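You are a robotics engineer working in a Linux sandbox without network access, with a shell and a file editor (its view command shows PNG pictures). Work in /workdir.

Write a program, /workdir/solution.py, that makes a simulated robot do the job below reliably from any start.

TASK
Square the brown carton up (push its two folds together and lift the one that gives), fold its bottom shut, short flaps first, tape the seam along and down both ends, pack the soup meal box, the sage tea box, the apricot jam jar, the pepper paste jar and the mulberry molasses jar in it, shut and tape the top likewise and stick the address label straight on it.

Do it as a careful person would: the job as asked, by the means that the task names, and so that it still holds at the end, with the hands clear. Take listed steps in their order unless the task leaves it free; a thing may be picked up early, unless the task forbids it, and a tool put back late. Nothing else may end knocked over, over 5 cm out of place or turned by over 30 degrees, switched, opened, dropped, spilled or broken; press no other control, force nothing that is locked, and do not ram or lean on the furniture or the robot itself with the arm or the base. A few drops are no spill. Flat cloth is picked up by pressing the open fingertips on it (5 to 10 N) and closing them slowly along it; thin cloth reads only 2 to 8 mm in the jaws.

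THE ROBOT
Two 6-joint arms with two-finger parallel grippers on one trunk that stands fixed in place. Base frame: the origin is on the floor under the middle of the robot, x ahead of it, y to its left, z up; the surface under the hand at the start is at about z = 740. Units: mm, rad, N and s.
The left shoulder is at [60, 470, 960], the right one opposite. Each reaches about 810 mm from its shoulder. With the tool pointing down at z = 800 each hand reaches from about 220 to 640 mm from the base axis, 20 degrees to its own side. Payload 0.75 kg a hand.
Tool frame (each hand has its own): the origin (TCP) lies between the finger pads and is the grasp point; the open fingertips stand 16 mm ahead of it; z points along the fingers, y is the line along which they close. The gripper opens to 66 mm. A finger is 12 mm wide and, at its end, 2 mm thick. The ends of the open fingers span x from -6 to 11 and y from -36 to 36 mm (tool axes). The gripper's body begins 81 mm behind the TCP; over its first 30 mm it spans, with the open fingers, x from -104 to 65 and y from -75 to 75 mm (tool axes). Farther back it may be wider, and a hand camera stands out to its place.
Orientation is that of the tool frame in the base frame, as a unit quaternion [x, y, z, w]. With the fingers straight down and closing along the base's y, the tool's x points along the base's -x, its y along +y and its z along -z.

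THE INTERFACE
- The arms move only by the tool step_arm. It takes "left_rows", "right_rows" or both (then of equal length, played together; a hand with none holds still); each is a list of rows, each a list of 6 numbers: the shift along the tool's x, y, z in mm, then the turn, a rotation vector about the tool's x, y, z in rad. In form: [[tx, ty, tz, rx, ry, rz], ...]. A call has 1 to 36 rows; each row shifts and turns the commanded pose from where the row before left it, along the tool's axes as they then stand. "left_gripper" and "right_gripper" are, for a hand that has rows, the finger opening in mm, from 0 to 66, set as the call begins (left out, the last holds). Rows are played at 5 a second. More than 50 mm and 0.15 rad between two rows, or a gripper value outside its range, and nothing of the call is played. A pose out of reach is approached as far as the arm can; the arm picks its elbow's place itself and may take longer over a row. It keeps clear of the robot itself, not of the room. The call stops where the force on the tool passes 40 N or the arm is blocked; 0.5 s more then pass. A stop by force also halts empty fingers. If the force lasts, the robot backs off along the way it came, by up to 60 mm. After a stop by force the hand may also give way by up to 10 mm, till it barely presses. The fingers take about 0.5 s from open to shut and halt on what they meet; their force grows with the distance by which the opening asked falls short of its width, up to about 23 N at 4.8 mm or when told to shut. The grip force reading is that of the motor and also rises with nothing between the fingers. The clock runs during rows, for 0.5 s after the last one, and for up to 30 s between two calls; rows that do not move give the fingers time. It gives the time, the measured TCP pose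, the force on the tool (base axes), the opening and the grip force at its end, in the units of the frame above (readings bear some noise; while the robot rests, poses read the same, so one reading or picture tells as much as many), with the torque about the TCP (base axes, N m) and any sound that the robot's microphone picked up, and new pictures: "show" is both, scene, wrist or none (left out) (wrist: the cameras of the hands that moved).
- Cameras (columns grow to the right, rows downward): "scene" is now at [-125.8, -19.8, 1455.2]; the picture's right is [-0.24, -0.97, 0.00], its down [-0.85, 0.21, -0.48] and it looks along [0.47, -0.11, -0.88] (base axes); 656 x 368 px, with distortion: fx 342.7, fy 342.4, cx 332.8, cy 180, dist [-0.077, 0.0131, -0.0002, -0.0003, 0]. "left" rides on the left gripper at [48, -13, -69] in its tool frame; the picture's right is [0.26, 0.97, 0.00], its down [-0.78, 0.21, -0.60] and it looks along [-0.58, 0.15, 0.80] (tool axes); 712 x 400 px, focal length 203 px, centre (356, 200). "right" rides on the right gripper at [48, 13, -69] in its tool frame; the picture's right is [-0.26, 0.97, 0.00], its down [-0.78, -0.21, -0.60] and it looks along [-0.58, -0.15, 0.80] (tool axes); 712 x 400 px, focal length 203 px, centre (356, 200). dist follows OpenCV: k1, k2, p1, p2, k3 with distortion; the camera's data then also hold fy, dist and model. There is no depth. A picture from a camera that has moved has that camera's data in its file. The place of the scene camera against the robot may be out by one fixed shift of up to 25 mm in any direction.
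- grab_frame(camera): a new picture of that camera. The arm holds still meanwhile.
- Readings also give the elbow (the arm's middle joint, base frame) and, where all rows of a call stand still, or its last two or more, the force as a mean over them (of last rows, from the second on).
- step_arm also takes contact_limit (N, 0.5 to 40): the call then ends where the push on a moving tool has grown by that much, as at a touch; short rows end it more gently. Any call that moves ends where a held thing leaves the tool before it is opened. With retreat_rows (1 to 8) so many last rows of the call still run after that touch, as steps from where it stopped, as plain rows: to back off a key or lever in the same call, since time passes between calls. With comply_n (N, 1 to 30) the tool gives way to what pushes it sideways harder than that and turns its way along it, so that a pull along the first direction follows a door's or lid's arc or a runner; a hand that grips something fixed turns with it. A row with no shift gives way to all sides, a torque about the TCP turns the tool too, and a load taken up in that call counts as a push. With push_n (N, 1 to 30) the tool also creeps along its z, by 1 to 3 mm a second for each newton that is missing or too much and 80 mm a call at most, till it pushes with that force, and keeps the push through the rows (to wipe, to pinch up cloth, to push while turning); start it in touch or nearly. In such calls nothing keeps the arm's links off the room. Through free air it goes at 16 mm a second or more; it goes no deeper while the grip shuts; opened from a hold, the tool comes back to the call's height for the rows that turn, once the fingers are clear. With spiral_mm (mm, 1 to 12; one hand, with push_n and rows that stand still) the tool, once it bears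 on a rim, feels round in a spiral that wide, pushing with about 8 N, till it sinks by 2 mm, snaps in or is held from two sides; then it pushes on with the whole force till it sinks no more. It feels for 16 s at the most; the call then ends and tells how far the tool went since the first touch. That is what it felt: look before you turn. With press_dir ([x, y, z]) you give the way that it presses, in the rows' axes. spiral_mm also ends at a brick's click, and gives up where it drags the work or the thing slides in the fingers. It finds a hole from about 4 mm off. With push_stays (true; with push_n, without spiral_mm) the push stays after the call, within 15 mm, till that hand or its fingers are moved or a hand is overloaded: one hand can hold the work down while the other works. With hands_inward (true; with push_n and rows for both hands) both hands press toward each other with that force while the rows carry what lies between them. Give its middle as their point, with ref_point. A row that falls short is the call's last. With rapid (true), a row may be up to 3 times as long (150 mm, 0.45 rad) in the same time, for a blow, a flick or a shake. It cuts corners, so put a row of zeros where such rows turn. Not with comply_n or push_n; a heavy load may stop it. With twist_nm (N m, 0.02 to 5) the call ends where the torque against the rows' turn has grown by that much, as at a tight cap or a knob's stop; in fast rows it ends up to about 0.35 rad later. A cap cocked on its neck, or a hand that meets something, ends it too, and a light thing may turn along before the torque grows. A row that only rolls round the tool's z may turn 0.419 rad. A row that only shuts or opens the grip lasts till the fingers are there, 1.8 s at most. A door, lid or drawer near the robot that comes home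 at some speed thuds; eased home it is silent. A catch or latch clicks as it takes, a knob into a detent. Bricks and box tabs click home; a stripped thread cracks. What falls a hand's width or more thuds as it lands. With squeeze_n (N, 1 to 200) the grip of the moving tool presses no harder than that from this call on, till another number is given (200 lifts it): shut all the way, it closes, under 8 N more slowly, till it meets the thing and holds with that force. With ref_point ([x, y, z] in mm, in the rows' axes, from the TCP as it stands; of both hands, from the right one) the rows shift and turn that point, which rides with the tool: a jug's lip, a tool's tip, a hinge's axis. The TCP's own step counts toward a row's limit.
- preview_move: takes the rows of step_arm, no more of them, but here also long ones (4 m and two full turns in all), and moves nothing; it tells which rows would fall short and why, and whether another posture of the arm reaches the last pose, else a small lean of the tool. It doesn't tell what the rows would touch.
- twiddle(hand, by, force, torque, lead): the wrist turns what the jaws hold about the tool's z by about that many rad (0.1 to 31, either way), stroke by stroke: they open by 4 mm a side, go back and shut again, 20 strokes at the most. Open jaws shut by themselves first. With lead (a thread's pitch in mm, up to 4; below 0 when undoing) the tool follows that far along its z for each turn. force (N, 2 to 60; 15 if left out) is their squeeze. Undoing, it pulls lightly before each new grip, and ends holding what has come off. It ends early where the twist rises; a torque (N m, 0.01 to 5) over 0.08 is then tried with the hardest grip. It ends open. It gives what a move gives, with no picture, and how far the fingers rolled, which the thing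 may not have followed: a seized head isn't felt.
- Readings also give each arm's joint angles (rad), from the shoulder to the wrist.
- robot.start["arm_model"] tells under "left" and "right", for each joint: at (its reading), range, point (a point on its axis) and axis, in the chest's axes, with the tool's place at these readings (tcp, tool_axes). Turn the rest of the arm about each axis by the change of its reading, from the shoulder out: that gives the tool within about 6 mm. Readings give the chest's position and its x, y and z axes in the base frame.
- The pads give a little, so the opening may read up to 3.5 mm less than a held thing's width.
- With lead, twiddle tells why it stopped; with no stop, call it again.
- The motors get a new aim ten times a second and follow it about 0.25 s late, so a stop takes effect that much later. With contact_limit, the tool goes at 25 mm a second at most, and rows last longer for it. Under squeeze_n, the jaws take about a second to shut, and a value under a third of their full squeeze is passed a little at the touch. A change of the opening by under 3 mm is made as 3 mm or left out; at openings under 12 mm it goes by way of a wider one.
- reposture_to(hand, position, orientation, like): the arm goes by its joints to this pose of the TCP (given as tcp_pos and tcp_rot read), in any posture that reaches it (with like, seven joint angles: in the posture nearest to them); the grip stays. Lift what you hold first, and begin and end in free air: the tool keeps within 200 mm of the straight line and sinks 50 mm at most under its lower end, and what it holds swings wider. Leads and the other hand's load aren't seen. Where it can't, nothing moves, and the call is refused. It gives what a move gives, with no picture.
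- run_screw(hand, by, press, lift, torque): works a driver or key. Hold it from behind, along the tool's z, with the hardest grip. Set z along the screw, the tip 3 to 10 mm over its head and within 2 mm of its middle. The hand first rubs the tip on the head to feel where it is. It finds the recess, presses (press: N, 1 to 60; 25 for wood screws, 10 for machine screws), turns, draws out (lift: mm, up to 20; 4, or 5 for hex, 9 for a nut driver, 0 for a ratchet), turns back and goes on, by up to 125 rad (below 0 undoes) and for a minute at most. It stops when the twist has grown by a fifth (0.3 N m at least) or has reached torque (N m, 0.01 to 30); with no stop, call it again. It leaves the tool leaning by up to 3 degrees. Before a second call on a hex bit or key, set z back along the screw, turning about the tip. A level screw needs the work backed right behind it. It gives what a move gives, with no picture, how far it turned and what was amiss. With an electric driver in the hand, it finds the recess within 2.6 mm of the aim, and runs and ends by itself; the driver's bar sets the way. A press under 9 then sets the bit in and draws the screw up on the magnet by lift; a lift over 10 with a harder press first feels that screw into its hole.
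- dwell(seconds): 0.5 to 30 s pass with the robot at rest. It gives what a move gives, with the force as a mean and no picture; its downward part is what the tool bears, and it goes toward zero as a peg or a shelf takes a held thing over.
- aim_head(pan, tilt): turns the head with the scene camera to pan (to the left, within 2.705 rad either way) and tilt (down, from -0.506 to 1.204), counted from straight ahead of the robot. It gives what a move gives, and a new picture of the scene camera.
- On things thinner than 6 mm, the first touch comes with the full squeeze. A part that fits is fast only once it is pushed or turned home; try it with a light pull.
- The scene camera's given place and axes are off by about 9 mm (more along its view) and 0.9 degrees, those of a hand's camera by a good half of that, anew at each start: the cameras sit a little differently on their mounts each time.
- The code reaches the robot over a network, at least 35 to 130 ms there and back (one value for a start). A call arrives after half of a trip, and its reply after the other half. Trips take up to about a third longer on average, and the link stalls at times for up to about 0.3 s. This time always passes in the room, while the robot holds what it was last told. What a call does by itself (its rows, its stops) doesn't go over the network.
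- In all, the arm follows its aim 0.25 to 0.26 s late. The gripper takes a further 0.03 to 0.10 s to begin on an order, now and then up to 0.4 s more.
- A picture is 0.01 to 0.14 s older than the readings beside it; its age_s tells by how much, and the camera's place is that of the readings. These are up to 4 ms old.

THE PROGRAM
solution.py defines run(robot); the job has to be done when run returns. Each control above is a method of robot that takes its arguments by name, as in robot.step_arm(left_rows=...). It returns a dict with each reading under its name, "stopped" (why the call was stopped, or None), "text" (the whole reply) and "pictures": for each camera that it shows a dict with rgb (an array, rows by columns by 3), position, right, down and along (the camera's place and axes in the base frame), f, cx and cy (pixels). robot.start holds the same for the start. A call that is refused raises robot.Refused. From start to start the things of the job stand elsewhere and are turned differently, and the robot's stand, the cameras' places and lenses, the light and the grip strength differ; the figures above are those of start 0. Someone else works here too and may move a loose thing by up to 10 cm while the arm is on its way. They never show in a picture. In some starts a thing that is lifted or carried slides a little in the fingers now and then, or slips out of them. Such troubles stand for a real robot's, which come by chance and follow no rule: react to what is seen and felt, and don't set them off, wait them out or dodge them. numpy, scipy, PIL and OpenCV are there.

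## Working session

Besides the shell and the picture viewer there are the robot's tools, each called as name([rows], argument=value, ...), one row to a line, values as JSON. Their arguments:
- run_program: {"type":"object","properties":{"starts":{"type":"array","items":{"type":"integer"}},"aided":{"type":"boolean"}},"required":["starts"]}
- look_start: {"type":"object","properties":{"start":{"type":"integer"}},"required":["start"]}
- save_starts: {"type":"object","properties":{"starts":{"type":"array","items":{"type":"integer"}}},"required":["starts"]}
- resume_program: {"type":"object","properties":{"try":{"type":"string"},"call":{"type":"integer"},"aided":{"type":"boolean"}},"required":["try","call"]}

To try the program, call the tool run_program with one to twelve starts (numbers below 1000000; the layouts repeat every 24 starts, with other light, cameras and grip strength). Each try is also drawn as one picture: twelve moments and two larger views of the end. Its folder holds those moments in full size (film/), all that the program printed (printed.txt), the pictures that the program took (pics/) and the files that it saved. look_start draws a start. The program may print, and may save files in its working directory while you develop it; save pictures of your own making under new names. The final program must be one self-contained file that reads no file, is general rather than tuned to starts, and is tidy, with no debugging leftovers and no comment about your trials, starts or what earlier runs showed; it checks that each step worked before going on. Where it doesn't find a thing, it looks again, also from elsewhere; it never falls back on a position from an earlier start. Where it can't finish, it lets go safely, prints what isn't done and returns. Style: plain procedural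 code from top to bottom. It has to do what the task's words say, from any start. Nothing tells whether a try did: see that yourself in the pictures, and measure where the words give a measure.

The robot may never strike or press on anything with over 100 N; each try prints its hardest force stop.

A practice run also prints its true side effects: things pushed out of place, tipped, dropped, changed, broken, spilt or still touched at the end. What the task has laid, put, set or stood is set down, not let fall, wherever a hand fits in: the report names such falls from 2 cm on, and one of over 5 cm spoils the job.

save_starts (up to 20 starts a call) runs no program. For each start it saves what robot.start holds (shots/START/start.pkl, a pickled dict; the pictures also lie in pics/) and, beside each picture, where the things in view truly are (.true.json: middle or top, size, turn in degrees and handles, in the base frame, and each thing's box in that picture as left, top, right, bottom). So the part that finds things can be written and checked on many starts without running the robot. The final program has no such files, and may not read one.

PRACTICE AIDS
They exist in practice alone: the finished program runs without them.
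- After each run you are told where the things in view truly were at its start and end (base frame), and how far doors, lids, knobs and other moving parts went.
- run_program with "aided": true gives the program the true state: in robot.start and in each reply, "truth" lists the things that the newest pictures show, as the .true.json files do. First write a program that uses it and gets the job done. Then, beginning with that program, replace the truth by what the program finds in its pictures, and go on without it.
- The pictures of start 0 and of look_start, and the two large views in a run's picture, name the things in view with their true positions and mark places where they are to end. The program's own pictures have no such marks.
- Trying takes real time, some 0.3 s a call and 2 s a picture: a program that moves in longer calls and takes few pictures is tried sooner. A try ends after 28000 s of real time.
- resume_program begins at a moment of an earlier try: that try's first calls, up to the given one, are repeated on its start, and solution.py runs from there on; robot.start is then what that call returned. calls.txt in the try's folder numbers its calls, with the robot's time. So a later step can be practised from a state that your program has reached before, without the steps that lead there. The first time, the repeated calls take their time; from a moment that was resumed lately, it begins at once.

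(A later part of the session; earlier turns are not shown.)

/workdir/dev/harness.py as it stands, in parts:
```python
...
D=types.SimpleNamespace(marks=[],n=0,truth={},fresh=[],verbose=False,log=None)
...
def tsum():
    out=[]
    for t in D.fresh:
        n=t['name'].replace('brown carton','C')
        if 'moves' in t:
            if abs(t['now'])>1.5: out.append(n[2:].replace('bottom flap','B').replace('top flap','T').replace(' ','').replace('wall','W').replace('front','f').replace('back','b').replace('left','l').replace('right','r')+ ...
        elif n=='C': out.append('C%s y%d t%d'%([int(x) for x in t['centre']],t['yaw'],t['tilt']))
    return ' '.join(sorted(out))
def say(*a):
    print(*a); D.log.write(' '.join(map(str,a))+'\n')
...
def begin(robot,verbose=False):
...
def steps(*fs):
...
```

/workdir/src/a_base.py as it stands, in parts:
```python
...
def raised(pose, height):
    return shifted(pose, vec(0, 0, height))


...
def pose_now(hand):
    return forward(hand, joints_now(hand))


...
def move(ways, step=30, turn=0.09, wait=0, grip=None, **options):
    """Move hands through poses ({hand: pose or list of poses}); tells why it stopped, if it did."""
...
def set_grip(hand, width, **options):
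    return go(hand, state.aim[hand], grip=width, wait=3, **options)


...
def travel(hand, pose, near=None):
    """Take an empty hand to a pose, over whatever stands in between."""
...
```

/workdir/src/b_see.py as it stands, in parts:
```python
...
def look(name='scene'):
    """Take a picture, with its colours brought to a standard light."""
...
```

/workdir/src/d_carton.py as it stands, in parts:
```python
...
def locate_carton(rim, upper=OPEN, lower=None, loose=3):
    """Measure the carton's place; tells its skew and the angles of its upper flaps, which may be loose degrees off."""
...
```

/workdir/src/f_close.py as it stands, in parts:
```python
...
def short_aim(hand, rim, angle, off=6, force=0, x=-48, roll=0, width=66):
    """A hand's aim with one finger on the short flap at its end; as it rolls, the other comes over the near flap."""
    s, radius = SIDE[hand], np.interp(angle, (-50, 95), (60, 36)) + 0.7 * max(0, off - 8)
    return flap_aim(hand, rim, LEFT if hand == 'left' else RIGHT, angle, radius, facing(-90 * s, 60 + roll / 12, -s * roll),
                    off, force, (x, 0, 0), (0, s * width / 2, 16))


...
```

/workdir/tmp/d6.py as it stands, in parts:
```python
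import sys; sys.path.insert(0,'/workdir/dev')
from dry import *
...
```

View /workdir/tmp/m.png

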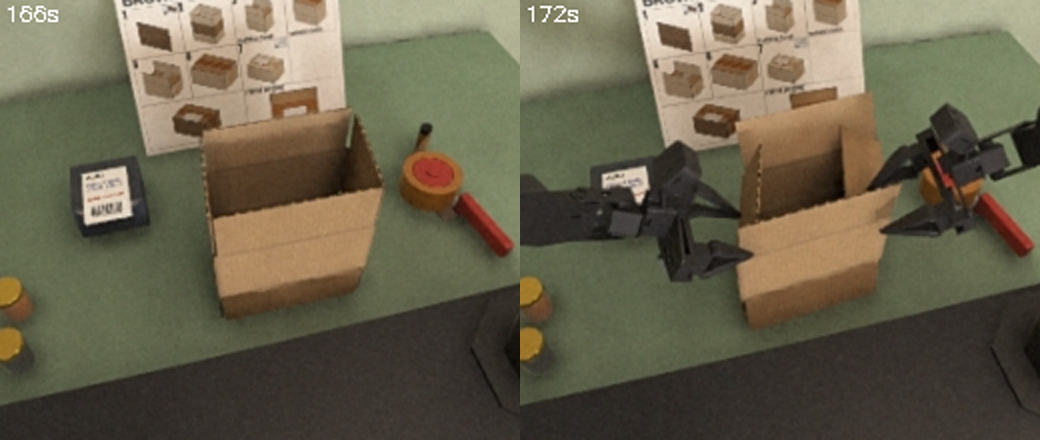

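```bash
cd /workdir && for r in 126_start1 126_start4 126_start2 124_start1 122_start1 119_start4 118_start1; do echo $r; sed -n '/== stand_bottom_up/,$p;' runs/$r/log.txt | grep -a "look C" | head -2 | cut -d' ' -f1,3-; [ $(grep -c "== stand_bottom_up" runs/$r/log.txt) = 0 ] && grep "look C" runs/$r/log.txt | head -2| cut -d' ' -f1,3-; done; grep -a -A3 "square_up$" runs/126_start1/log.txt | head -5 | cut -c1-150; grep "look C" runs/126_start1/log.txt | tail -10 | cut -d' ' -f1,3-
```

```text
126_start1
#166 C[275, -173, 866] y-91 t90 bB-2 rW84
#172 C[281, -174, 865] y-85 t90 bB-31 bW110 fB-6 fT-11 lB22 lW69 rB60
126_start4
#145 C[270, -176, 866] y-90 t90 bB-2 rW83
#151 C[275, -183, 865] y-84 t90 bB-27 bW106 fB-8 fT-10 lB33 lW74 rB62
126_start2
#149 C[307, -170, 866] y-89 t90 bB-2 rW84
#155 C[311, -172, 866] y-70 t90 bB-8 bT1 bW139 fB-6 fT-7 lW40 rB13
124_start1
#160 C[274, -176, 866] y-91 t90 bB-2 rW85
#166 C[273, -176, 866] y-91 t90 bB-5 bW92 fT1 lB107 lW87 rB100
122_start1
#160 C[274, -176, 866] y-91 t90 bB-2 rW85
#166 C[272, -176, 866] y-91 t90 bB-5 bW92 fT2 lB107 lW87 rB102
119_start4
#146 C[271, -176, 866] y-90 t90 bB-2 rW83
#152 C[269, -182, 866] y-89 t90 bB-5 bW92 fT1 lB109 lW87 rB100
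118_start1
#160 C[274, -176, 866] y-91 t90 bB-2 rW85
#166 C[273, -176, 866] y-91 t90 bB-5 bW92 fT1 lB108 lW87 rB102
#149 square_up
#150 square_up.push r[ 329 -248  904] F[5 4 0] w66
      lag [1 1 1]
#151 square_up.nudge r[ 328 -269  955] F[-1  0 -3] w66
#114 C[395, -125, 742] y-90 t0
#130 C[327, -109, 742] y-88 t0 bW178
#144 C[332, -139, 743] y-87 t0 bW141 lW38
#153 C[333, -167, 742] y-88 t0 bW89
#158 C[327, -165, 744] y-89 t2 bB-17 bW91 fT2 lW88
#160 C[272, -171, 918] y-90 t89 bB-6 bW95 lW84 rW84
#162 C[275, -173, 868] y-91 t89 bB-2 bW95 lW84 rW84
#166 C[275, -173, 866] y-91 t90 bB-2 rW84
#172 C[281, -174, 865] y-85 t90 bB-31 bW110 fB-6 fT-11 lB22 lW69 rB60
#174 C[331, -194, 892] y-106 t99 bB-13 bT-2 bW88 fB3 lB8 lW91 rB88
```

```bash
cd /workdir && ./ck 126 && cat > solution.py <<'E'
import sys; sys.path.insert(0,'/workdir/dev')
from harness import *
def probe(rim=BOTTOM_RIM):
    _,angles=locate_carton(rim,OPEN,loose=6)
    for hand in SIDE:
        travel(hand, raised(short_aim(hand, rim, 0, 45), 40)); set_grip(hand, 66)
    move({h:[short_aim(h,rim,0,o) for o in (45,8)] for h in SIDE},step=9)
    for a in (0,5,10,16,23,30,40,50,65):
        move({h:short_aim(h,rim,a,6,5*(a>0)) for h in SIDE},step=9); look()
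        say(a,[(pose_now(h)[0]-state.aim[h][0]).round().astype(int) for h in SIDE],' '.join('%s%.1f'%(t['name'][13:].replace(' bottom flap','B').replace(' top flap','T').replace(' wall','W'),t['now']) for t in D.fresh if 'moves' in t))
def run(robot):
    begin(robot); steps(probe)
E
```

```text
s/126_start1 get_ready 3 | calibrate 49 | survey 49 | clear_goods 111 | square_up 152 | stand_bottom_up 165 | failed 173
s/126_start2 get_ready 3 | calibrate 49 | survey 49 | clear_goods 92 | square_up 135 | stand_bottom_up 148 | failed 205
s/126_start3 get_ready 3 | calibrate 48 | survey 48 | clear_goods 97 | failed 147
s/126_start4 get_ready 3 | calibrate 48 | survey 48 | clear_goods 92 | square_up 131 | stand_bottom_up 144 | failed 152
```

resume_program(try="126_start1", call=165, aided=true)

```text
start 1: the program ran to its end; ended at 309 s after 24 calls; force stops 0; side effects: pc carton left bottom is still touched; pc carton right bottom is still touched; picture: runs/127_start1/film.png
truly, at the start (base frame, mm): brown carton middle [395.0, -125.0, 742.0], turned -90.0 degrees; soup meal box middle [389.0, 46.0, 754.0], turned 100.0 degrees; brown carton inside top [350.0, -125.0, 818.0], turned -90.0 degrees; sage tea box middle [405.0, 160.0, 753.0], turned -90.0 degrees; apricot jam jar middle [375.0, 254.0, 770.0], turned 74.0 degrees; pepper paste jar middle [564.0, -27.0, 770.0], turned -94.0 degrees; mulberry molasses jar middle [284.0, 251.0, 770.0], turned -175.0 degrees; address label middle [520.0, 85.0, 815.0], turned -90.0 degrees; brown carton left wall middle [395.0, -90.0, 748.0], turned to 2.0 degrees (shut 90.0, open 0.0); brown carton left bottom flap middle [310.0, -90.0, 748.0], turned to 0.0 degrees (shut 90.0, open 0.0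); brown carton left top flap middle [480.0, -90.0, 748.0], turned to 0.0 degrees (shut 90.0, open 0.0); brown carton front bottom flap middle [306.0, -125.0, 742.0], turned to 0.0 degrees (shut 90.0, open 0.0); brown carton front top flap middle [484.0, -125.0, 742.0], turned to 0.0 degrees (shut 90.0, open 0.0); brown carton back wall middle [395.0, -275.0, 751.0], turned to 178.0 degrees (shut 90.0, open 0.0); brown carton back bottom flap middle [306.0, -275.0, 751.0], turned to 0.0 degrees (shut 90.0, open 0.0); brown carton back top flap middle [484.0, -275.0, 751.0], turned to 0.0 degrees (shut 90.0, open 0.0)
truly, at the end (base frame, mm): brown carton middle [275.0, -171.0, 866.0], turned -91.0 degrees; soup meal box middle [586.0, 432.0, 754.0], turned 90.0 degrees; brown carton inside top [352.0, -172.0, 911.0], turned -91.0 degrees; sage tea box middle [487.0, 434.0, 753.0], turned -90.0 degrees; apricot jam jar middle [375.0, 254.0, 770.0], turned 74.0 degrees; pepper paste jar middle [387.0, 435.0, 770.0], turned -124.0 degrees; mulberry molasses jar middle [284.0, 251.0, 770.0], turned -175.0 degrees; address label middle [520.0, 85.0, 815.0], turned -90.0 degrees; brown carton left bottom flap middle [349.0, -99.0, 935.0], turned to 54.3 degrees (shut 90.0, open 0.0); brown carton right bottom flap middle [353.0, -258.0, 931.0], turned to 61.4 degrees (shut 90.0, open 0.0); brown carton front bottom flap middle [272.0, -171.0, 955.0], turned to -4.4 degrees (shut 90.0, open 0.0); brown carton left wall middle [353.0, -68.0, 866.0], turned to 84.0 degrees (shut 90.0, open 0.0); brown carton right wall middle [349.0, -292.0, 866.0], turned to 84.0 degrees (shut 90.0, open 0.0); brown carton back bottom flap middle [432.0, -189.0, 955.0], turned to -6.5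 degrees (shut 90.0, open 0.0); brown carton back wall middle [428.0, -189.0, 866.0], turned to 96.0 degrees (shut 90.0, open 0.0); brown carton front top flap middle [275.0, -171.0, 778.0], turned to 0.5 degrees (shut 90.0, open 0.0)
truly, parts that move: brown carton left wall turns from 90 (shut) to 0 (open) degrees: 2 at the start, 2 to 135.1 on the way, 84 at the end; brown carton left bottom flap turns from 90 (shut) to 0 (open) degrees: 0 at the start, 0 to 54.3 on the way, 54.3 at the end; brown carton left top flap turns from 90 (shut) to 0 (open) degrees: 0 at the start, 0 to 0 on the way, 0 at the end; brown carton front bottom flap turns from 90 (shut) to 0 (open) degrees: 0 at the start, -4.4 to 0.6 on the way, -4.4 at the end; brown carton front top flap turns from 90 (shut) to 0 (open) degrees: 0 at the start, 0 to 2.2 on the way, 0.5 at the end; brown carton back wall turns from 90 (shut) to 0 (open) degrees: 178 at the start, 45 to 178 on the way, 96 at the end; brown carton back bottom flap turns from 90 (shut) to 0 (open) degrees: 0 at the start, -16.7 to 0 on the way, -6.5 at the end; brown carton back top flap turns from 90 (shut) to 0 (open) degrees: 0 at the start, 0 to 0 on the way, 0 at the end
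0 [array([ 1,  1, -1]), array([ 0,  1, -2])] rightB-0.0 leftB0.0 frontB0.6 leftW83.7 rightW83.7 backB-2.4 leftT0.0 backW96.3
5 [array([ 4,  4, -2]), array([ 1, -1, -2])] rightB4.1 leftB3.9 frontB0.6 rightW83.3 leftW83.3 backB-2.4 leftT0.0 backW96.7
10 [array([ 6,  4, -1]), array([ 1, -2, -1])] leftB7.1 rightB7.2 frontB0.6 leftW83.3 rightW83.3 backB-2.4 leftT0.0 backW96.7
16 [array([ 8,  6, -1]), array([ 2, -2,  0])] leftB10.4 rightB11.8 frontB0.6 leftW83.3 rightW83.3 backB-2.4 leftT0.0 backW96.7
23 [array([12,  7, -2]), array([ 3, -4, -1])] leftB14.9 rightB16.9 frontB0.6 leftW83.3 rightW83.3 backB-2.4 leftT0.0 backW96.7
30 [array([15,  7,  1]), array([ 2, -3,  0])] leftB20.2 rightB23.3 frontB0.2 leftW83.3 rightW83.3 backB-2.4 leftT0.0 backW96.7
40 [array([16,  6,  4]), array([ 4, -3,  3])] leftB29.9 rightB32.5 frontB-1.0 leftW83.3 backB-2.4 leftT0.0 backW96.7 frontT0.9
50 [array([15,  4,  7]), array([ 5, -1,  4])] leftB41.2 rightB45.4 frontB-2.7 leftW83.3 backB-3.5 leftT0.0 backW96.7 frontT0.6
65 [array([15,  2, 14]), array([6, 1, 6])] leftB54.3 rightB61.3 frontB-4.4 leftW84.0 backB-6.4 leftT0.0 backW96.0 frontT0.5
```

```bash
cd /workdir && ls src dev && wc -l src/*.py && cat src/e_erect.py
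```

```text
dev:
__pycache__
dry.py
edge.py
harness.py
job.py
kin.py
lay.py
mot.py
survey0.py
vis.py

src:
a_base.py
b_see.py
c_survey.py
d_carton.py
d_goods.py
e_erect.py
f_close.py
g_tape.py
h_pack.py
i_label.py
z_run.py
  394 src/a_base.py
  220 src/b_see.py
  210 src/c_survey.py
   58 src/d_carton.py
  182 src/d_goods.py
  159 src/e_erect.py
  110 src/f_close.py
  184 src/g_tape.py
   72 src/h_pack.py
  129 src/i_label.py
   65 src/z_run.py
 1783 total


# ---------------------------------------------------------------- setting the carton up

def drag_flat_carton():
    """Slide the flat carton under the fingertips of both hands to where they have room at its folds."""
    def over(hand, part, height=0):
        spot, pitch = holds[hand]
        point = placed(vec(*spot, TABLE + 12 + height), *place + part * (goal - place))
        return tip_at(point, facing(heading(point - shoulder(hand)), pitch))

    def feasible(hand, hold):
        holds[hand] = hold
        way = [over(hand, 0, 70)] + [over(hand, part) for part in (0, 0.5, 1)]
        return reachable(hand, way) and min(clearance(hull(pose, 0), ['flat carton']) for pose in way) > 12

    def pulling(hand, part):
        pull = unit(over(hand, part + 0.01)[0] - over(hand, part)[0])
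        return pressing(hand, over(hand, part, heights[hand]), 2.5 * pull + vec(0, 0, -7))

    gun = state.places['tape gun']
    goal, holds = vec(max(320, gun[0] - 70), gun[1] + 433, 0), {}
    for _ in range(5):
        park('left', 'right')
        place, heights = find_anywhere('flat carton', find_flat_carton), {}
        if (np.abs(place - goal) < (15, 15, 5)).all():
            return place
        for hand, ys in (('left', (70, 30)), ('right', (-200, -160))):
            if any(feasible(hand, ((x, y), pitch)) for x in (0, -40, -90) for y in ys for pitch in (15, 25, 35, 45, 0)):
                travel(hand, over(hand, 0, 70))
                set_grip(hand, 0)
                heights[hand] = touch_down(hand, over(hand, 0))
        if heights:
            move({hand: [pulling(hand, part) for part in np.linspace(0, 1, 8)] for hand in heights}, step=8)
            move({hand: [raised(pose_now(hand), height) for height in (10, 70)] for hand in heights}, step=12)
    raise Trouble('the flat carton cannot be slid into place')


def fold_aim(hand, place, level, lean, angle, force=0, off=0):
    """A hand's aim at its fold of the lying carton, whose short walls stand at this angle and bear this force.

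    The left hand is a stop on the table; the right one has the upper edge of its fingertips in the fold's
    notch. The carton is let slide to the right as it rises.
    """
    bending = np.interp(angle, (2, 5, 20), (-3, 0, 4)) * (force > 0)
    push = force * vec(0, cos(angle), -sin(angle)) + bending * vec(0, sin(angle), cos(angle))
    if hand == 'left':
        axes, tip = facing(-90, np.interp(angle, (40, 90), (35, 44)), -90), TIP
        point, push = vec(0, 113 + off, level), vec(0, -push[1], -2 - 0.4 * push[1])
    else:
        axes, tip = facing(90, np.interp(angle, (40, 130), (lean, 0))), (-6, 0, 16)
        point = vec(0, -111 - 150 * cos(angle) - off, level + 2 + 150 * sin(angle))
    frame, slide = rot_z(place[2]), vec(0, np.interp(angle, (15, 50), (0, 50)), 0)
    return pressing(hand, tip_at(placed(point - slide, *place), frame @ axes, tip), frame @ push, tip)


def square_up():
    """Push the folds together, lift the right one and bend the walls past square, for they spring back."""
    def aim(hand, *stage):
        return fold_aim(hand, place, level[hand], lean, *stage)

    def push(hands, *stages):
        move({hand: [aim(hand, *stage) for stage in stages] for hand in hands}, step=6)

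    lean = 36
    for _ in range(5):
        place, level = drag_flat_carton(), dict.fromkeys(SIDE, TABLE)
        for hand in SIDE:
            travel(hand, raised(aim(hand, 2, 0, 16), 70))
            set_grip(hand, 0 if hand == 'left' else 66)
            level[hand] += touch_down(hand, aim(hand, 2, 0, 16))
        push(SIDE, (2, 1, 12), (2, 1), (2, 10), (10, 10), (12, 20), (15, 20), (25, 13), (40, 9))
        span = np.linalg.norm(backed(pose_now('left'), -16)[0] - backed(pose_now('right'), -16)[0])
        note('span', span); peek()
        if 348 < span < 364:
            break
        if span > 360:  # the carton has tilted as a whole
            push(SIDE, (25, 9), (12, 9), (8, 2), (8, 0, 25))
        lean += 3 if span > 360 else -3
        move({hand: backed(pose_now(hand), 80) for hand in SIDE}, step=15)
    else:
        raise Trouble('the flat carton does not open')
    push(SIDE, (50, 9), (60, 10), (70, 12), (80, 15), (93, 17))
    go('left', [raised(aim('left', 93, 0, off), height) for off, height in ((22, 6), (90, 110))], step=15)
    park('left')
    push(['right'], (100, 16), (110, 13), (120, 10), (130, 8), (138, 8))
    call('dwell', seconds=4)
    push(['right'], *((angle, 3) for angle in (130, 120, 110, 100)))
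    nudge('right', (0, -20, 50))
    park('right')
    del state.things['flat carton']
    state.carton = place - 55 * rot_z(place[2])[:, 1]
    skew, _ = locate_carton(LYING)
    if abs(skew) > 12:
        raise Trouble('the carton does not stay square')


def stand_up(rim, x, y):
    """Take the lying carton by its upper near flap and stand it on its far end, with that flap's hinge at rim."""
    def holding(hinge, yaw, pitch, back=35):
        return backed((hinge, rot_z(yaw) @ rot_y(pitch) @ facing(10, 90, -90)), back)

    for _ in range(3):
        yaw, start = state.carton[2], placed(vec(-50.5, 0, TABLE + 155), *state.carton)
        before = raised(holding(start, yaw, 25, 130), 60)
        travel('right', before)
        set_grip('right', 66)
        go('right', [raised(holding(start, yaw, 25, back), -12) for back in (120, 35)], step=15)
        go('right', holding(start, yaw, 25), step=4, wait=3, grip=0); peek()
        if opening('right') > 1.5:
            break
        set_grip('right', 66)
        go('right', [holding(start, yaw, 25, 120), before], step=15)
        park('right')
        locate_carton(LYING, OPEN, SHUT if rim == TOP_RIM else OPEN)
    else:
        raise Trouble('the carton cannot be taken by its flap')
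    end = vec(x + 77, y, rim)
    state.load['right'] = 1, (0, 0, 90)
    go('right', [holding(start + vec(20, 0, 40), yaw, 35), holding(vec(end[0] - 70, y, 970), 0, 55),
                 holding(vec(end[0] - 25, y, max(960, rim + 75)), 0, 80), holding(end + vec(0, 0, 50), 0, 96)], step=15); peek()
    go('right', [holding(end + vec(0, 0, 20), 0, 96), holding(end + vec(0, 0, -2), 0, 92)], step=6); peek()
    state.load['right'] = NO_LOAD
    set_grip('right', 66)
    go('right', backed(state.aim['right'], 90))
    state.carton = vec(x, y, 0)
    note_carton(rim + 77)
    park('right')


def turn_over():
    """Press both hands on the ends of the carton, whose taped bottom is up, and roll it away onto its side."""
    locate_carton(BOTTOM_RIM, SHUT)
    place = state.carton
    start = placed(vec(-48, 0, 0), *place)

    def aim(hand, tilt, height, off=0, force=0, pitch=84):
        s, part = SIDE[hand], sin(tilt)
        frame = rot_z((1 - part) * place[2])
        middle = start + part * (vec(400, -190, 0) - start) + vec(0, 0, TABLE + 148 * cos(tilt) + 126 * sin(tilt) + height)
        axes = frame @ rot_x(s * (90 - pitch)) @ rot_y(15 + tilt) @ facing(-90 * s, 90)
        return pressing(hand, tip_at(middle + s * (113.5 + off) * frame[:, 1], axes), -s * force * frame[:, 1])

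    def both(*stages, **options):
        move({hand: [aim(hand, *stage) for stage in stages] for hand in SIDE}, **options)

    for hand in SIDE:
        travel(hand, aim(hand, 0, 130, 57, 0, 60))
        set_grip(hand, 36)
    both((0, 0, 32), step=20)
    both((0, 0), (0, 0, 0, 12), step=5); peek()
    both(*((tilt, 25, 0, 12) for tilt in range(0, 41, 10)), step=10, turn=0.07); peek()
    both(*((tilt, 25, 0, 12) for tilt in range(50, 91, 10)), step=10, turn=0.07); peek()
    both((90, -6, 0, 12), (90, -6), (90, -6, 37), step=6); peek()
    both((90, 134, 77, 0, 60))
    state.carton = vec(378, -190, 0)
    note_carton(TABLE + 160, 50)
    park('left', 'right')
    locate_carton(LYING, OPEN, SHUT)
```

```bash
cd /workdir && cat src/f_close.py && cat src/z_run.py
```

```text
# ---------------------------------------------------------------- folding the flaps

NEAR, LEFT, FAR, RIGHT = range(4)
SPREAD = vec(-55, -55, -55, -55)


def flap_aim(hand, rim, side, angle, radius, axes, off=6, force=0, shift=(0, 0, 0), tip=TIP):
    """A hand's aim with a fingertip off a flap's outer face, this far from the hinge, pushing inward."""
    frame, outward, up = rot_z(state.carton[2]), rot_z(180 - 90 * side)[:, 0], vec(0, 0, 1)
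    hinge = rim * up + (112 * outward - 3.5 * up if side in (LEFT, RIGHT) else 77 * outward)
    normal = cos(angle) * outward + sin(angle) * up
    point = hinge + radius * (cos(angle) * up - sin(angle) * outward) + off * normal + shift
    return pressing(hand, tip_at(placed(point, *state.carton), frame @ axes, tip), -force * frame @ normal, tip)


def spread_flaps():
    """Bend the top flaps outward, pair by pair, to make room for the hand."""
    _, angles = locate_carton(TOP_RIM, loose=10)
    for sides, last, force in (({'left': LEFT, 'right': RIGHT}, -102, 3), ({'left': NEAR, 'right': FAR}, -90, 6)):
        def aim(hand, angle, push=0, height=0):
            return raised(flap_aim(hand, TOP_RIM, sides[hand], angle, 56, facing(-90 * SIDE[hand], 28), -4, -push), height)

        def both(*stages, **options):
            move({hand: [aim(hand, *stage) for stage in stages] for hand in SIDE}, **options)

        first = max(angles[side] for side in sides.values()) + 20
        for hand in SIDE:
            travel(hand, aim(hand, first, 0, 70))
            set_grip(hand, 0)
        both((first,), step=15); peek()
        both((first - 15,), *((angle, force) for angle in np.linspace(first - 30, last, 8)), step=9); peek()
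        both((-70,), (-45,), (-20,), (0, 0, 70), step=15)
    park('left', 'right')
    locate_carton(TOP_RIM, SPREAD, loose=10)


def short_aim(hand, rim, angle, off=6, force=0, x=-48, roll=0, width=66):
    """A hand's aim with one finger on the short flap at its end; as it rolls, the other comes over the near flap."""
    s, radius = SIDE[hand], np.interp(angle, (-50, 95), (60, 36)) + 0.7 * max(0, off - 8)
    return flap_aim(hand, rim, LEFT if hand == 'left' else RIGHT, angle, radius, facing(-90 * s, 60 + roll / 12, -s * roll),
                    off, force, (x, 0, 0), (0, s * width / 2, 16))


def fold_short_flaps(rim, angles):
    """Fold the short flaps with one finger each, and with the other fingers the near flap, which pins them."""
    def both(*stages, **options):
        if move({hand: [short_aim(hand, rim, first[hand] + part * (95 - first[hand]), *rest) for part, *rest in stages]
                 for hand in SIDE}, **options):
            raise Trouble('the short flaps do not go down')

    first = {'left': angles[LEFT], 'right': angles[RIGHT]}
    for hand in SIDE:
        travel(hand, raised(short_aim(hand, rim, first[hand], 45), 40))
        set_grip(hand, 66)
    both((0, 45), (0, 8), *((part, 6, 5) for part in np.linspace(0.1, 1, 10)), step=9); peek()
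    both(*((1, 5, 4, x, roll, 50) for x, roll in ((-47, 15), (-46, 45), (-43, 70), (-40, 90))), grip=50); peek()
    for x, width in ((-36, 36), (-34, 26)):
        both((1, 5, 4, x, 90, width), grip=width, step=3, wait=2); peek()


def leave_short_flap(hand, rim):
    go(hand, short_aim(hand, rim, 95, 7, 0, -34, 90, 40), grip=40, step=5, wait=2)
    go(hand, [shifted(state.aim[hand], vec(0, SIDE[hand] * out, up)) for out, up in ((50, 6), (100, 90))], step=12)


def long_aim(hand, rim, angle, off=6, force=0):
    """The left hand's aim on the near flap, or the right hand's on the far one."""
    side = NEAR if hand == 'left' else FAR
    radius = np.interp(angle, (30, 90), (60, 48)) + 0.6 * max(0, off - 8)
    askew = np.interp(angle, (-50, 0), (-61, -50)) - np.interp(state.carton[0], (345, 410), (0, 18)) * (side == FAR)
    return flap_aim(hand, rim, side, angle, radius, facing(90 * side + askew, 48), off, force, (0, 40 * (side == NEAR), 0))


def bend_long_flaps(rim, angles, last, force):
    """Push long flaps inward from these angles, given as {hand: angle}."""
    for hand, first in angles.items():
        travel(hand, raised(long_aim(hand, rim, first, 35), 50))
        set_grip(hand, 0)
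    move({hand: [long_aim(hand, rim, first, off) for off in (35, 8)] for hand, first in angles.items()}, step=12)
    if move({hand: [long_aim(hand, rim, angle, 6, min(force, 6)) for angle in np.linspace(first, last, 10)[1:]]
             + [long_aim(hand, rim, last, 6, force)] for hand, first in angles.items()}, step=9):
        raise Trouble('the long flaps do not go down')


def leave_long_flaps(rim, angle):
    """Let the long flaps spring back by easing off from this angle."""
    move({hand: [long_aim(hand, rim, angle - less, off) for less, off in ((20, 6), (40, 8), (55, 25))] for hand in SIDE}, step=12)
    move({hand: raised(state.aim[hand], 50) for hand in SIDE})
    park('left', 'right')


def fold_shut(rim):
    """Fold the short flaps and then the long ones, which spring back half way."""
    angles = OPEN
    if rim == TOP_RIM:
        _, angles = locate_carton(rim, SPREAD, loose=10)
        bend_long_flaps(rim, {'left': angles[NEAR], 'right': angles[FAR]}, 7, 2)
        leave_long_flaps(rim, 7)
        angles = angles * (0, 1, 0, 1) - (14, 0, 20, 0)
    _, angles = locate_carton(rim, angles, loose=6)
    fold_short_flaps(rim, angles)
    leave_short_flap('right', rim); peek()
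    bend_long_flaps(rim, {'right': angles[FAR]}, 91, 14); peek()
    leave_short_flap('left', rim); peek()
    bend_long_flaps(rim, {'left': 30 + angles[NEAR]}, 91, 6); peek()
    call('dwell', seconds=30)
    leave_long_flaps(rim, 90)
    locate_carton(rim, vec(52, 90, 52, 90))


# ---------------------------------------------------------------- the job

def start_up(robot):
    state.robot, state.reply, state.places, state.gains = robot, robot.start, {}, {}
    state.sounds = ''
    state.things = {'unknown': block((450, 0), 0, (250, 900), TABLE + 80), 'stand': block((100, 0), 0, (100, 700), 835)}
    state.errors = {'scene': np.zeros(7), 'left': np.zeros(12), 'right': np.zeros(12)}
    state.aim, state.order, state.senses, state.trim, state.load = {}, {}, {}, {}, {}
    for hand in SIDE:
        state.aim[hand], state.order[hand], state.load[hand] = pose_now(hand), pose_reading(hand), NO_LOAD
        state.senses[hand], state.trim[hand] = np.zeros(6), np.zeros(6)


def get_ready():
    park('left', 'right')
    call('aim_head', pan=-0.25, tilt=0.93)


def stand_bottom_up():
    stand_up(BOTTOM_RIM, max(345, state.table_front + 92), -185)


def stand_top_up():
    stand_up(TOP_RIM, max(348, state.table_front + 92), -22)


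def let_go():
    """Put down what the hands hold and take them clear."""
    for hand in SIDE:
        try:
            if hand == 'right' and 'tape gun' in state.places and 'tape gun' not in state.things:
                go(hand, raised(pose_now(hand), 120), step=15)
                put_gun_back()
            elif state.load[hand][0]:
                go(hand, raised(pose_now(hand), TABLE + 20 - pose_now(hand)[0][2]), step=5, contact_limit=8)
        except (Trouble, state.robot.Refused) as trouble:
            print(f'The {hand} hand could not put down what it holds: {trouble}.')
        state.load[hand] = NO_LOAD
        call('step_arm', **{hand + '_rows': [[0] * 6] * 3 + [[0, 0, -20, 0, 0, 0]] * 4, hand + '_gripper': 66})


# What a step is there for, the step, and its arguments.
JOB = [
    ('find the things', get_ready), ('find the things', calibrate), ('find the things', survey),
    ('make room for the carton', clear_goods),
    ('square the carton up', square_up), ('square the carton up', stand_bottom_up),
    ('fold the bottom shut', fold_shut, BOTTOM_RIM), ('tape the bottom', tape, BOTTOM_RIM),
    ('turn the carton over', turn_over), ('turn the carton over', stand_top_up), ('spread the top flaps', spread_flaps),
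    *((f'pack the {name}', pack, name) for name in GOODS),
    ('shut the top', push_carton, 'left', -180, SPREAD), ('shut the top', fold_shut, TOP_RIM),
    ('tape the top', tape, TOP_RIM), ('stick the label on', stick_label)]


def run(robot):
    start_up(robot)
    for done, (_, step, *arguments) in enumerate(JOB):
        try:
            step(*arguments)
        except (Trouble, robot.Refused) as trouble:
            let_go()
            print(f'Stopped: {trouble}. Not done:', ', '.join(dict.fromkeys(aim for aim, *_ in JOB[done:])) + '.')
            return
    print('The carton is taped at both ends, packed and labelled.')
```

```bash
cd /workdir && cat src/a_base.py
```

```text
"""Square up a flat carton, tape its bottom, pack it, tape its top and label it.

Units are mm and N; angles are in degrees, except for joints and rows. A pose is a pair of
position and rotation matrix in the base frame. The joint readings are calibrated against the
cameras first, and all poses in this file are true poses.
"""
import itertools
import re
from types import SimpleNamespace

import cv2
import numpy as np
from scipy.spatial.transform import Rotation

SIDE = {'left': 1, 'right': -1}
TABLE = 740

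UPPER_ARM, FOREARM, HAND, CRANK = 305.9, 300.0, 199.7, 0.1974
JOINT_RANGE = np.array([[-3.054, 3.054], [-1.815, 1.222], [0.035, 3.106],
                        [-3.054, 3.054], [-1.832, 2.199], [-3.054, 3.054]])
STIFFNESS = np.array([85, 230, 190, 45, 120, 20.0])  # N m per rad
# How far the joints sag for each metre of the wrist's and the tool's lever, and how far they trail unloaded (rad).
WRIST_SAG = np.array([0, 0.0354, 0.0246, 0, 0, 0])
TOOL_SAG = np.array([0, 0.0106, 0.0026, 0.044, 0.033, 0])
PLAY = np.array([0.005, 0.0032, 0.0055, 0.0031, 0.0021, 0.0069])
TIP = 0, 0, 16
NO_LOAD = 0, (0, 0, 0)  # a weight, and where it hangs in the tool

state = SimpleNamespace()


class Trouble(Exception):
    """A step did not work."""


# ---------------------------------------------------------------- geometry

def vec(*values):
    return np.array(values, float)


def unit(v):
    return v / np.linalg.norm(v, axis=-1, keepdims=True)


def sin(angle):
    return np.sin(np.radians(angle))


def cos(angle):
    return np.cos(np.radians(angle))


def heading(v):
    return np.degrees(np.arctan2(v[1], v[0]))


def wrap(angle, period=360):
    return (angle + period / 2) % period - period / 2


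def rot_x(angle):
    c, s = cos(angle), sin(angle)
    return np.array([[1, 0, 0], [0, c, -s], [0, s, c]])


def rot_y(angle):
    c, s = cos(angle), sin(angle)
    return np.array([[c, 0, s], [0, 1, 0], [-s, 0, c]])


def rot_z(angle):
    c, s = cos(angle), sin(angle)
    return np.array([[c, -s, 0], [s, c, 0], [0, 0, 1]])


def turn_of(matrix):
    return Rotation.from_matrix(matrix).as_rotvec()


def matrix_of(turn):
    return Rotation.from_rotvec(turn).as_matrix()


def facing(yaw, pitch=0, roll=0):
    """Tool axes whose fingers lean from straight down toward yaw; unrolled, the camera is below."""
    return rot_z(yaw) @ rot_y(180 - pitch) @ rot_z(roll)


def tip_at(point, axes, tip=TIP):
    """The pose that has the fingertips, or another place of the tool, at a point."""
    return point - axes @ tip, axes


def shifted(pose, by):
    return pose[0] + by, pose[1]


def raised(pose, height):
    return shifted(pose, vec(0, 0, height))


def backed(pose, by):
    return shifted(pose, -by * pose[1][:, 2])


def between(a, b, part):
    return a[0] + part * (b[0] - a[0]), a[1] @ matrix_of(part * turn_of(a[1].T @ b[1]))


# ---------------------------------------------------------------- the arms

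def shoulder(hand):
    return vec(60, 470 * SIDE[hand], 960)


def forward(hand, joints):
    """The tool's pose at these joint angles."""
    q = np.degrees(joints + vec(0, CRANK, -CRANK, 0, 0, 0))
    mirror = -SIDE[hand]
    upper = rot_z(mirror * q[0]) @ rot_y(q[1])
    fore = upper @ rot_y(q[2])
    axes = fore @ rot_z(mirror * q[3]) @ rot_y(q[4]) @ rot_z(mirror * q[5])
    return shoulder(hand) + UPPER_ARM * upper[:, 2] + FOREARM * fore[:, 2] + HAND * axes[:, 2], axes


def inverse(hand, pose, near=None):
    """Joint angles for a pose, with the wrist's posture nearest to near; None if out of reach."""
    wrist = pose[0] - HAND * pose[1][:, 2] - shoulder(hand)
    reach = np.linalg.norm(wrist)
    if not 60 < reach < UPPER_ARM + FOREARM - 1:
        return None
    pan = np.arctan2(wrist[1], wrist[0])
    tilt = np.arccos(wrist[2] / reach)
    tilt -= np.arccos((UPPER_ARM ** 2 + reach ** 2 - FOREARM ** 2) / (2 * UPPER_ARM * reach))
    bend = np.arccos((reach ** 2 - UPPER_ARM ** 2 - FOREARM ** 2) / (2 * UPPER_ARM * FOREARM))
    m = (rot_z(np.degrees(pan)) @ rot_y(np.degrees(tilt + bend))).T @ pose[1]
    a, b, c = np.arctan2(m[1, 2], m[0, 2]), np.arccos(np.clip(m[2, 2], -1, 1)), np.arctan2(m[2, 1], -m[2, 0])
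    mirror = vec(-1, 1, 1, -1, 1, -1) if hand == 'left' else 1
    plain = vec(pan, tilt - CRANK, bend + CRANK, a, b, c) * mirror
    flipped = wrap(vec(pan, tilt - CRANK, bend + CRANK, a + np.pi, -b, c + np.pi), 2 * np.pi) * mirror
    if near is None or np.abs(plain - near).sum() < np.abs(flipped - near).sum():
        return plain
    return flipped


def joint_room(joints):
    """How far the nearest joint is from its stop."""
    if joints is None:
        return -1
    return min((joints - JOINT_RANGE[:, 0]).min(), (JOINT_RANGE[:, 1] - joints).min())


def reachable(hand, poses, near=None, room=0.1):
    """Whether the arm can follow these poses without a jump and with something to spare."""
    for k, pose in enumerate(poses):
        joints = inverse(hand, pose, near)
        if joints is None or joint_room(joints - state.errors[hand][:6]) < room or joints[2] < 0.35 + room:
            return False
        if k and np.abs(joints - near).max() > 1:
            return False
        near = joints
    return True


def joint_readings(hand):
    return np.delete(state.reply[hand + '_joint angles'], 2)


def joints_now(hand):
    return joint_readings(hand) + state.errors[hand][:6]


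def pose_now(hand):
    return forward(hand, joints_now(hand))


def pose_reading(hand):
    return vec(*state.reply[hand + '_tcp_pos']), Rotation.from_quat(state.reply[hand + '_tcp_rot']).as_matrix()


def opening(hand):
    return state.reply[hand + '_gripper_width']


def levers(hand, joints, *points):
    """How points that ride with the tool move with each joint, in m per rad."""
    def places(trial):
        position, axes = forward(hand, trial)
        return position + np.array(points) @ axes.T

    return (np.array([places(joints + 1e-5 * axis) for axis in np.eye(6)]) - places(joints)).swapaxes(0, 1) / 1e-2


def pressing(hand, pose, force, point=TIP):
    """The aim under which the soft arm, standing at pose, exerts a force at a point of the tool."""
    joints = inverse(hand, pose, joints_now(hand))
    if joints is None:
        raise Trouble(f'a place is out of the {hand} arm\'s reach')
    return forward(hand, joints + levers(hand, joints, point)[0] @ force / STIFFNESS)


def order_for(hand, joints, senses):
    """The joint readings to ask for so that the joints, turning in these senses, get to these true angles."""
    tool, wrist, load = levers(hand, joints, (0, 0, 0), (0, 0, -HAND), state.load[hand][1])[..., 2]
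    sag = -(TOOL_SAG * tool + WRIST_SAG * wrist + state.load[hand][0] * load / STIFFNESS)
    return joints - state.errors[hand][:6] + state.trim[hand] - sag + senses * (PLAY + 0.45 * np.abs(sag))


# ---------------------------------------------------------------- keeping clear

def hull(pose, width=66):
    """Points on the outside of a hand."""
    half = width / 2
    points = [(x * (6 + 24 * t), y * (half + 3 + 29 * t), 16 - 82 * t)
              for t in np.linspace(0, 1, 5) for x in (-1, 0, 1) for y in (-1, 1)]
    points += itertools.product((-22, 22), range(-75, 76, 25), (-81, -110))
    points += [(x, y, z) for x, z in ((45, -66), (68, -78), (72, -105)) for y in (-35, 0, 35)]
    points += itertools.product((-60, -104), (-15, 15), (-86, -125))
    points += itertools.product((-40, 40), (-40, 40), (-150, -200, -240))
    return pose[0] + np.array(points) @ pose[1].T


def block(middle, yaw, half, top):
    """An upright block on the table."""
    return SimpleNamespace(middle=vec(*middle[:2], 0), yaw=yaw, half=vec(*half), top=top)


def beside(points, thing):
    """How far points lie from a block, seen from above."""
    return (np.abs((points - thing.middle) @ rot_z(thing.yaw))[..., :2] - thing.half).max(-1)


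def gap(points, thing):
    return np.maximum(beside(points, thing), points[:, 2] - thing.top).min()


def clearance(points, but=()):
    """The least distance of these points from the known things."""
    return min(gap(points, thing) for name, thing in state.things.items() if name not in but)


# ---------------------------------------------------------------- moving

def call(control, **arguments):
    reply = getattr(state.robot, control)(**arguments)
    if 'time_s' in reply:
        state.reply = reply
        state.sounds += ' '.join(re.findall(r'heard: (.*)', reply['text'])) + ' '
    return reply


def lay_out(ways, step, turn):
    """Cut the ways of both hands into poses that lie one row apart."""
    paths = {hand: [state.aim[hand]] for hand in ways}
    for ends in zip(*ways.values()):
        legs = [(paths[hand][-1], end) for hand, end in zip(ways, ends)]
        rows = max(max(np.linalg.norm(b[0] - a[0]) / step, np.linalg.norm(turn_of(a[1].T @ b[1])) / turn)
                   for a, b in legs)
        for hand, (a, b) in zip(ways, legs):
            paths[hand] += [between(a, b, part) for part in np.linspace(0, 1, int(rows) + 2)[1:]]
    return paths


def orders_for(hand, path):
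    """For each pose of a path: the pose to ask for, and the senses in which the joints turn there."""
    joints, orders = inverse(hand, path[0], joints_now(hand)), [(state.order[hand], state.senses[hand])]
    for pose in path[1:]:
        before, joints = joints, inverse(hand, pose, joints)
        if joints is None or joint_room(joints - state.errors[hand][:6]) < 0.02:
            raise Trouble(f'a place is out of the {hand} arm\'s reach')
        senses = np.clip(orders[-1][1] + (joints - (joints if before is None else before)) / 0.002, -1, 1)
        orders.append((forward(hand, order_for(hand, joints, senses)), senses))
    return orders


def move(ways, step=30, turn=0.09, wait=0, grip=None, **options):
    """Move hands through poses ({hand: pose or list of poses}); tells why it stopped, if it did."""
    ways = {hand: [way] if isinstance(way, tuple) else list(way) for hand, way in ways.items()}
    paths = {hand: path + path[-1:] * wait for hand, path in lay_out(ways, step, turn).items()}
    orders = {hand: orders_for(hand, path) for hand, path in paths.items()}
    rows = {hand: np.array([np.r_[a[1].T @ (b[0] - a[0]), turn_of(a[1].T @ b[1])]
                            for (a, _), (b, _) in itertools.pairwise(orders[hand])]) for hand in ways}
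    if (np.linalg.norm(np.vstack(list(rows.values())).reshape(-1, 2, 3), axis=2) > (49, 0.148)).any():
        if step < 2:
            raise Trouble('a way leads through a kink of the arm')
        return move(ways, step / 2, turn / 2, wait, grip, **options)
    for hand in ways if grip is not None else ():
        options[hand + '_gripper'] = grip
    count = len(next(iter(paths.values()))) - 1
    for first in range(0, count, 36):
        last = min(first + 36, count)
        options.update({hand + '_rows': rows[hand][first:last].tolist() for hand in ways})
        leads = {hand: state.order[hand][0] - pose_reading(hand)[0] for hand in ways}
        reply = call('step_arm', **options)
        for hand in ways:
            state.aim[hand], (state.order[hand], state.senses[hand]) = paths[hand][last], orders[hand][last]
            if reply['stopped']:
                note_stop(hand, orders[hand][first:last + 1], leads[hand], reply)
        if reply['stopped']:
            if 'left the tool' not in reply['stopped'] or any(state.load[hand][0] for hand in ways):
                return reply['stopped']
            # A flap has slipped from between empty fingers: go on with the rest of the way.
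            done = min(count, first + int(re.search(r'in row (\d+)', reply['text']).group(1)) + 1)
            return move({hand: path[done:] for hand, path in paths.items()}, step * 1.01, turn * 1.01)
    return None


def note_stop(hand, orders, lead, reply):
    """Work out where the robot's command, which began a call with this lead on the tool, lies after a stop."""
    state.aim[hand], state.order[hand] = pose_now(hand), forward(hand, order_for(hand, joints_now(hand), 0))
    row = re.search(r'in row (\d+)', reply['text'])
    if row:
        k = min(int(row.group(1)), len(orders) - 1)
        (a, _), (b, state.senses[hand]) = orders[k - 1], orders[k]
        if 'on the row\'s line' in reply['text']:
            along = b[0] - a[0]
            state.order[hand] = between(a, b, (pose_reading(hand)[0] + lead - a[0]) @ along / max(along @ along, 1e-6))


def go(hand, way, **options):
    return move({hand: way}, **options)


def nudge(hand, by, **options):
    return go(hand, shifted(state.aim[hand], vec(*by)), **options)


def set_grip(hand, width, **options):
    return go(hand, state.aim[hand], grip=width, wait=3, **options)


def touch_down(hand, pose, force=6):
    """Lower a hand onto what lies under it at about this pose; tells how much higher that was."""
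    go(hand, raised(pose, 22), step=15)
    settle(hand)
    go(hand, raised(pose, 12), step=4)
    if not go(hand, raised(pose, -25), step=3, contact_limit=force):
        raise Trouble(f'the {hand} hand found nothing to bear on')
    return pose_now(hand)[0][2] - pose[0][2]


def settle(hand, within=2):
    """In free air, work off what the arm still lags behind its aim."""
    for _ in range(3):
        if np.abs(state.aim[hand][0] - pose_now(hand)[0]).max() < within:
            break
        short = inverse(hand, state.aim[hand], joints_now(hand)) - joints_now(hand)
        state.trim[hand] = state.trim[hand] + np.clip(short, -0.02, 0.02) * (short * state.senses[hand] > 0)
        state.senses[hand] = np.where(np.abs(short) > 0.002, np.sign(short), state.senses[hand])
        go(hand, state.aim[hand], wait=1)


def swing(hand, joints, halvings=3):
    """Go to these joint angles, all joints together."""
    state.trim[hand] = np.zeros(6)
    senses = np.sign(joints - joints_now(hand))
    order = np.clip(order_for(hand, joints, senses), *JOINT_RANGE.T)
    position, axes = forward(hand, order)
    try:
        call('reposture_to', hand=hand, position=position.tolist(), like=np.insert(order, 2, 0).tolist(),
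             orientation=Rotation.from_matrix(axes).as_quat().tolist())
        state.aim[hand], state.order[hand], state.senses[hand] = forward(hand, joints), (position, axes), senses
    except state.robot.Refused:
        if not halvings:
            raise Trouble(f'the {hand} arm finds no way') from None
        swing(hand, (joints_now(hand) + joints) / 2, halvings - 1)
        swing(hand, joints, halvings - 1)


def travel(hand, pose, near=None):
    """Take an empty hand to a pose, over whatever stands in between."""
    start, end = joints_now(hand), inverse(hand, pose, near)
    if end is None or joint_room(end - state.errors[hand][:6]) < 0.01:
        raise Trouble(f'a place is out of the {hand} arm\'s reach')
    wanted = min(30, *(clearance(hull(forward(hand, joints))) - 5 for joints in (start, end)))
    routes = [[start, end]]
    for lift in (0.15, 0.3, 0.5, 0.7):
        up = vec(0, -lift, 0, 0, 0, 0)
        routes += [[start, (start + end) / 2 + up, end], [start, start + up, end + up, end]]

    def room(route):
        return min(clearance(hull(forward(hand, a + part * (b - a))))
                   for a, b in itertools.pairwise(route) for part in np.linspace(0, 1, 16))

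    route = next((route for route in routes if room(route) >= wanted), None) or max(routes, key=room)
    for joints in route[1:]:
        swing(hand, joints)


def park(*hands):
    """Take hands out of the scene camera's view of the table."""
    for hand in hands:
        travel(hand, (vec(230, 540 * SIDE[hand], 1080), facing(20 * SIDE[hand], 15)))
```

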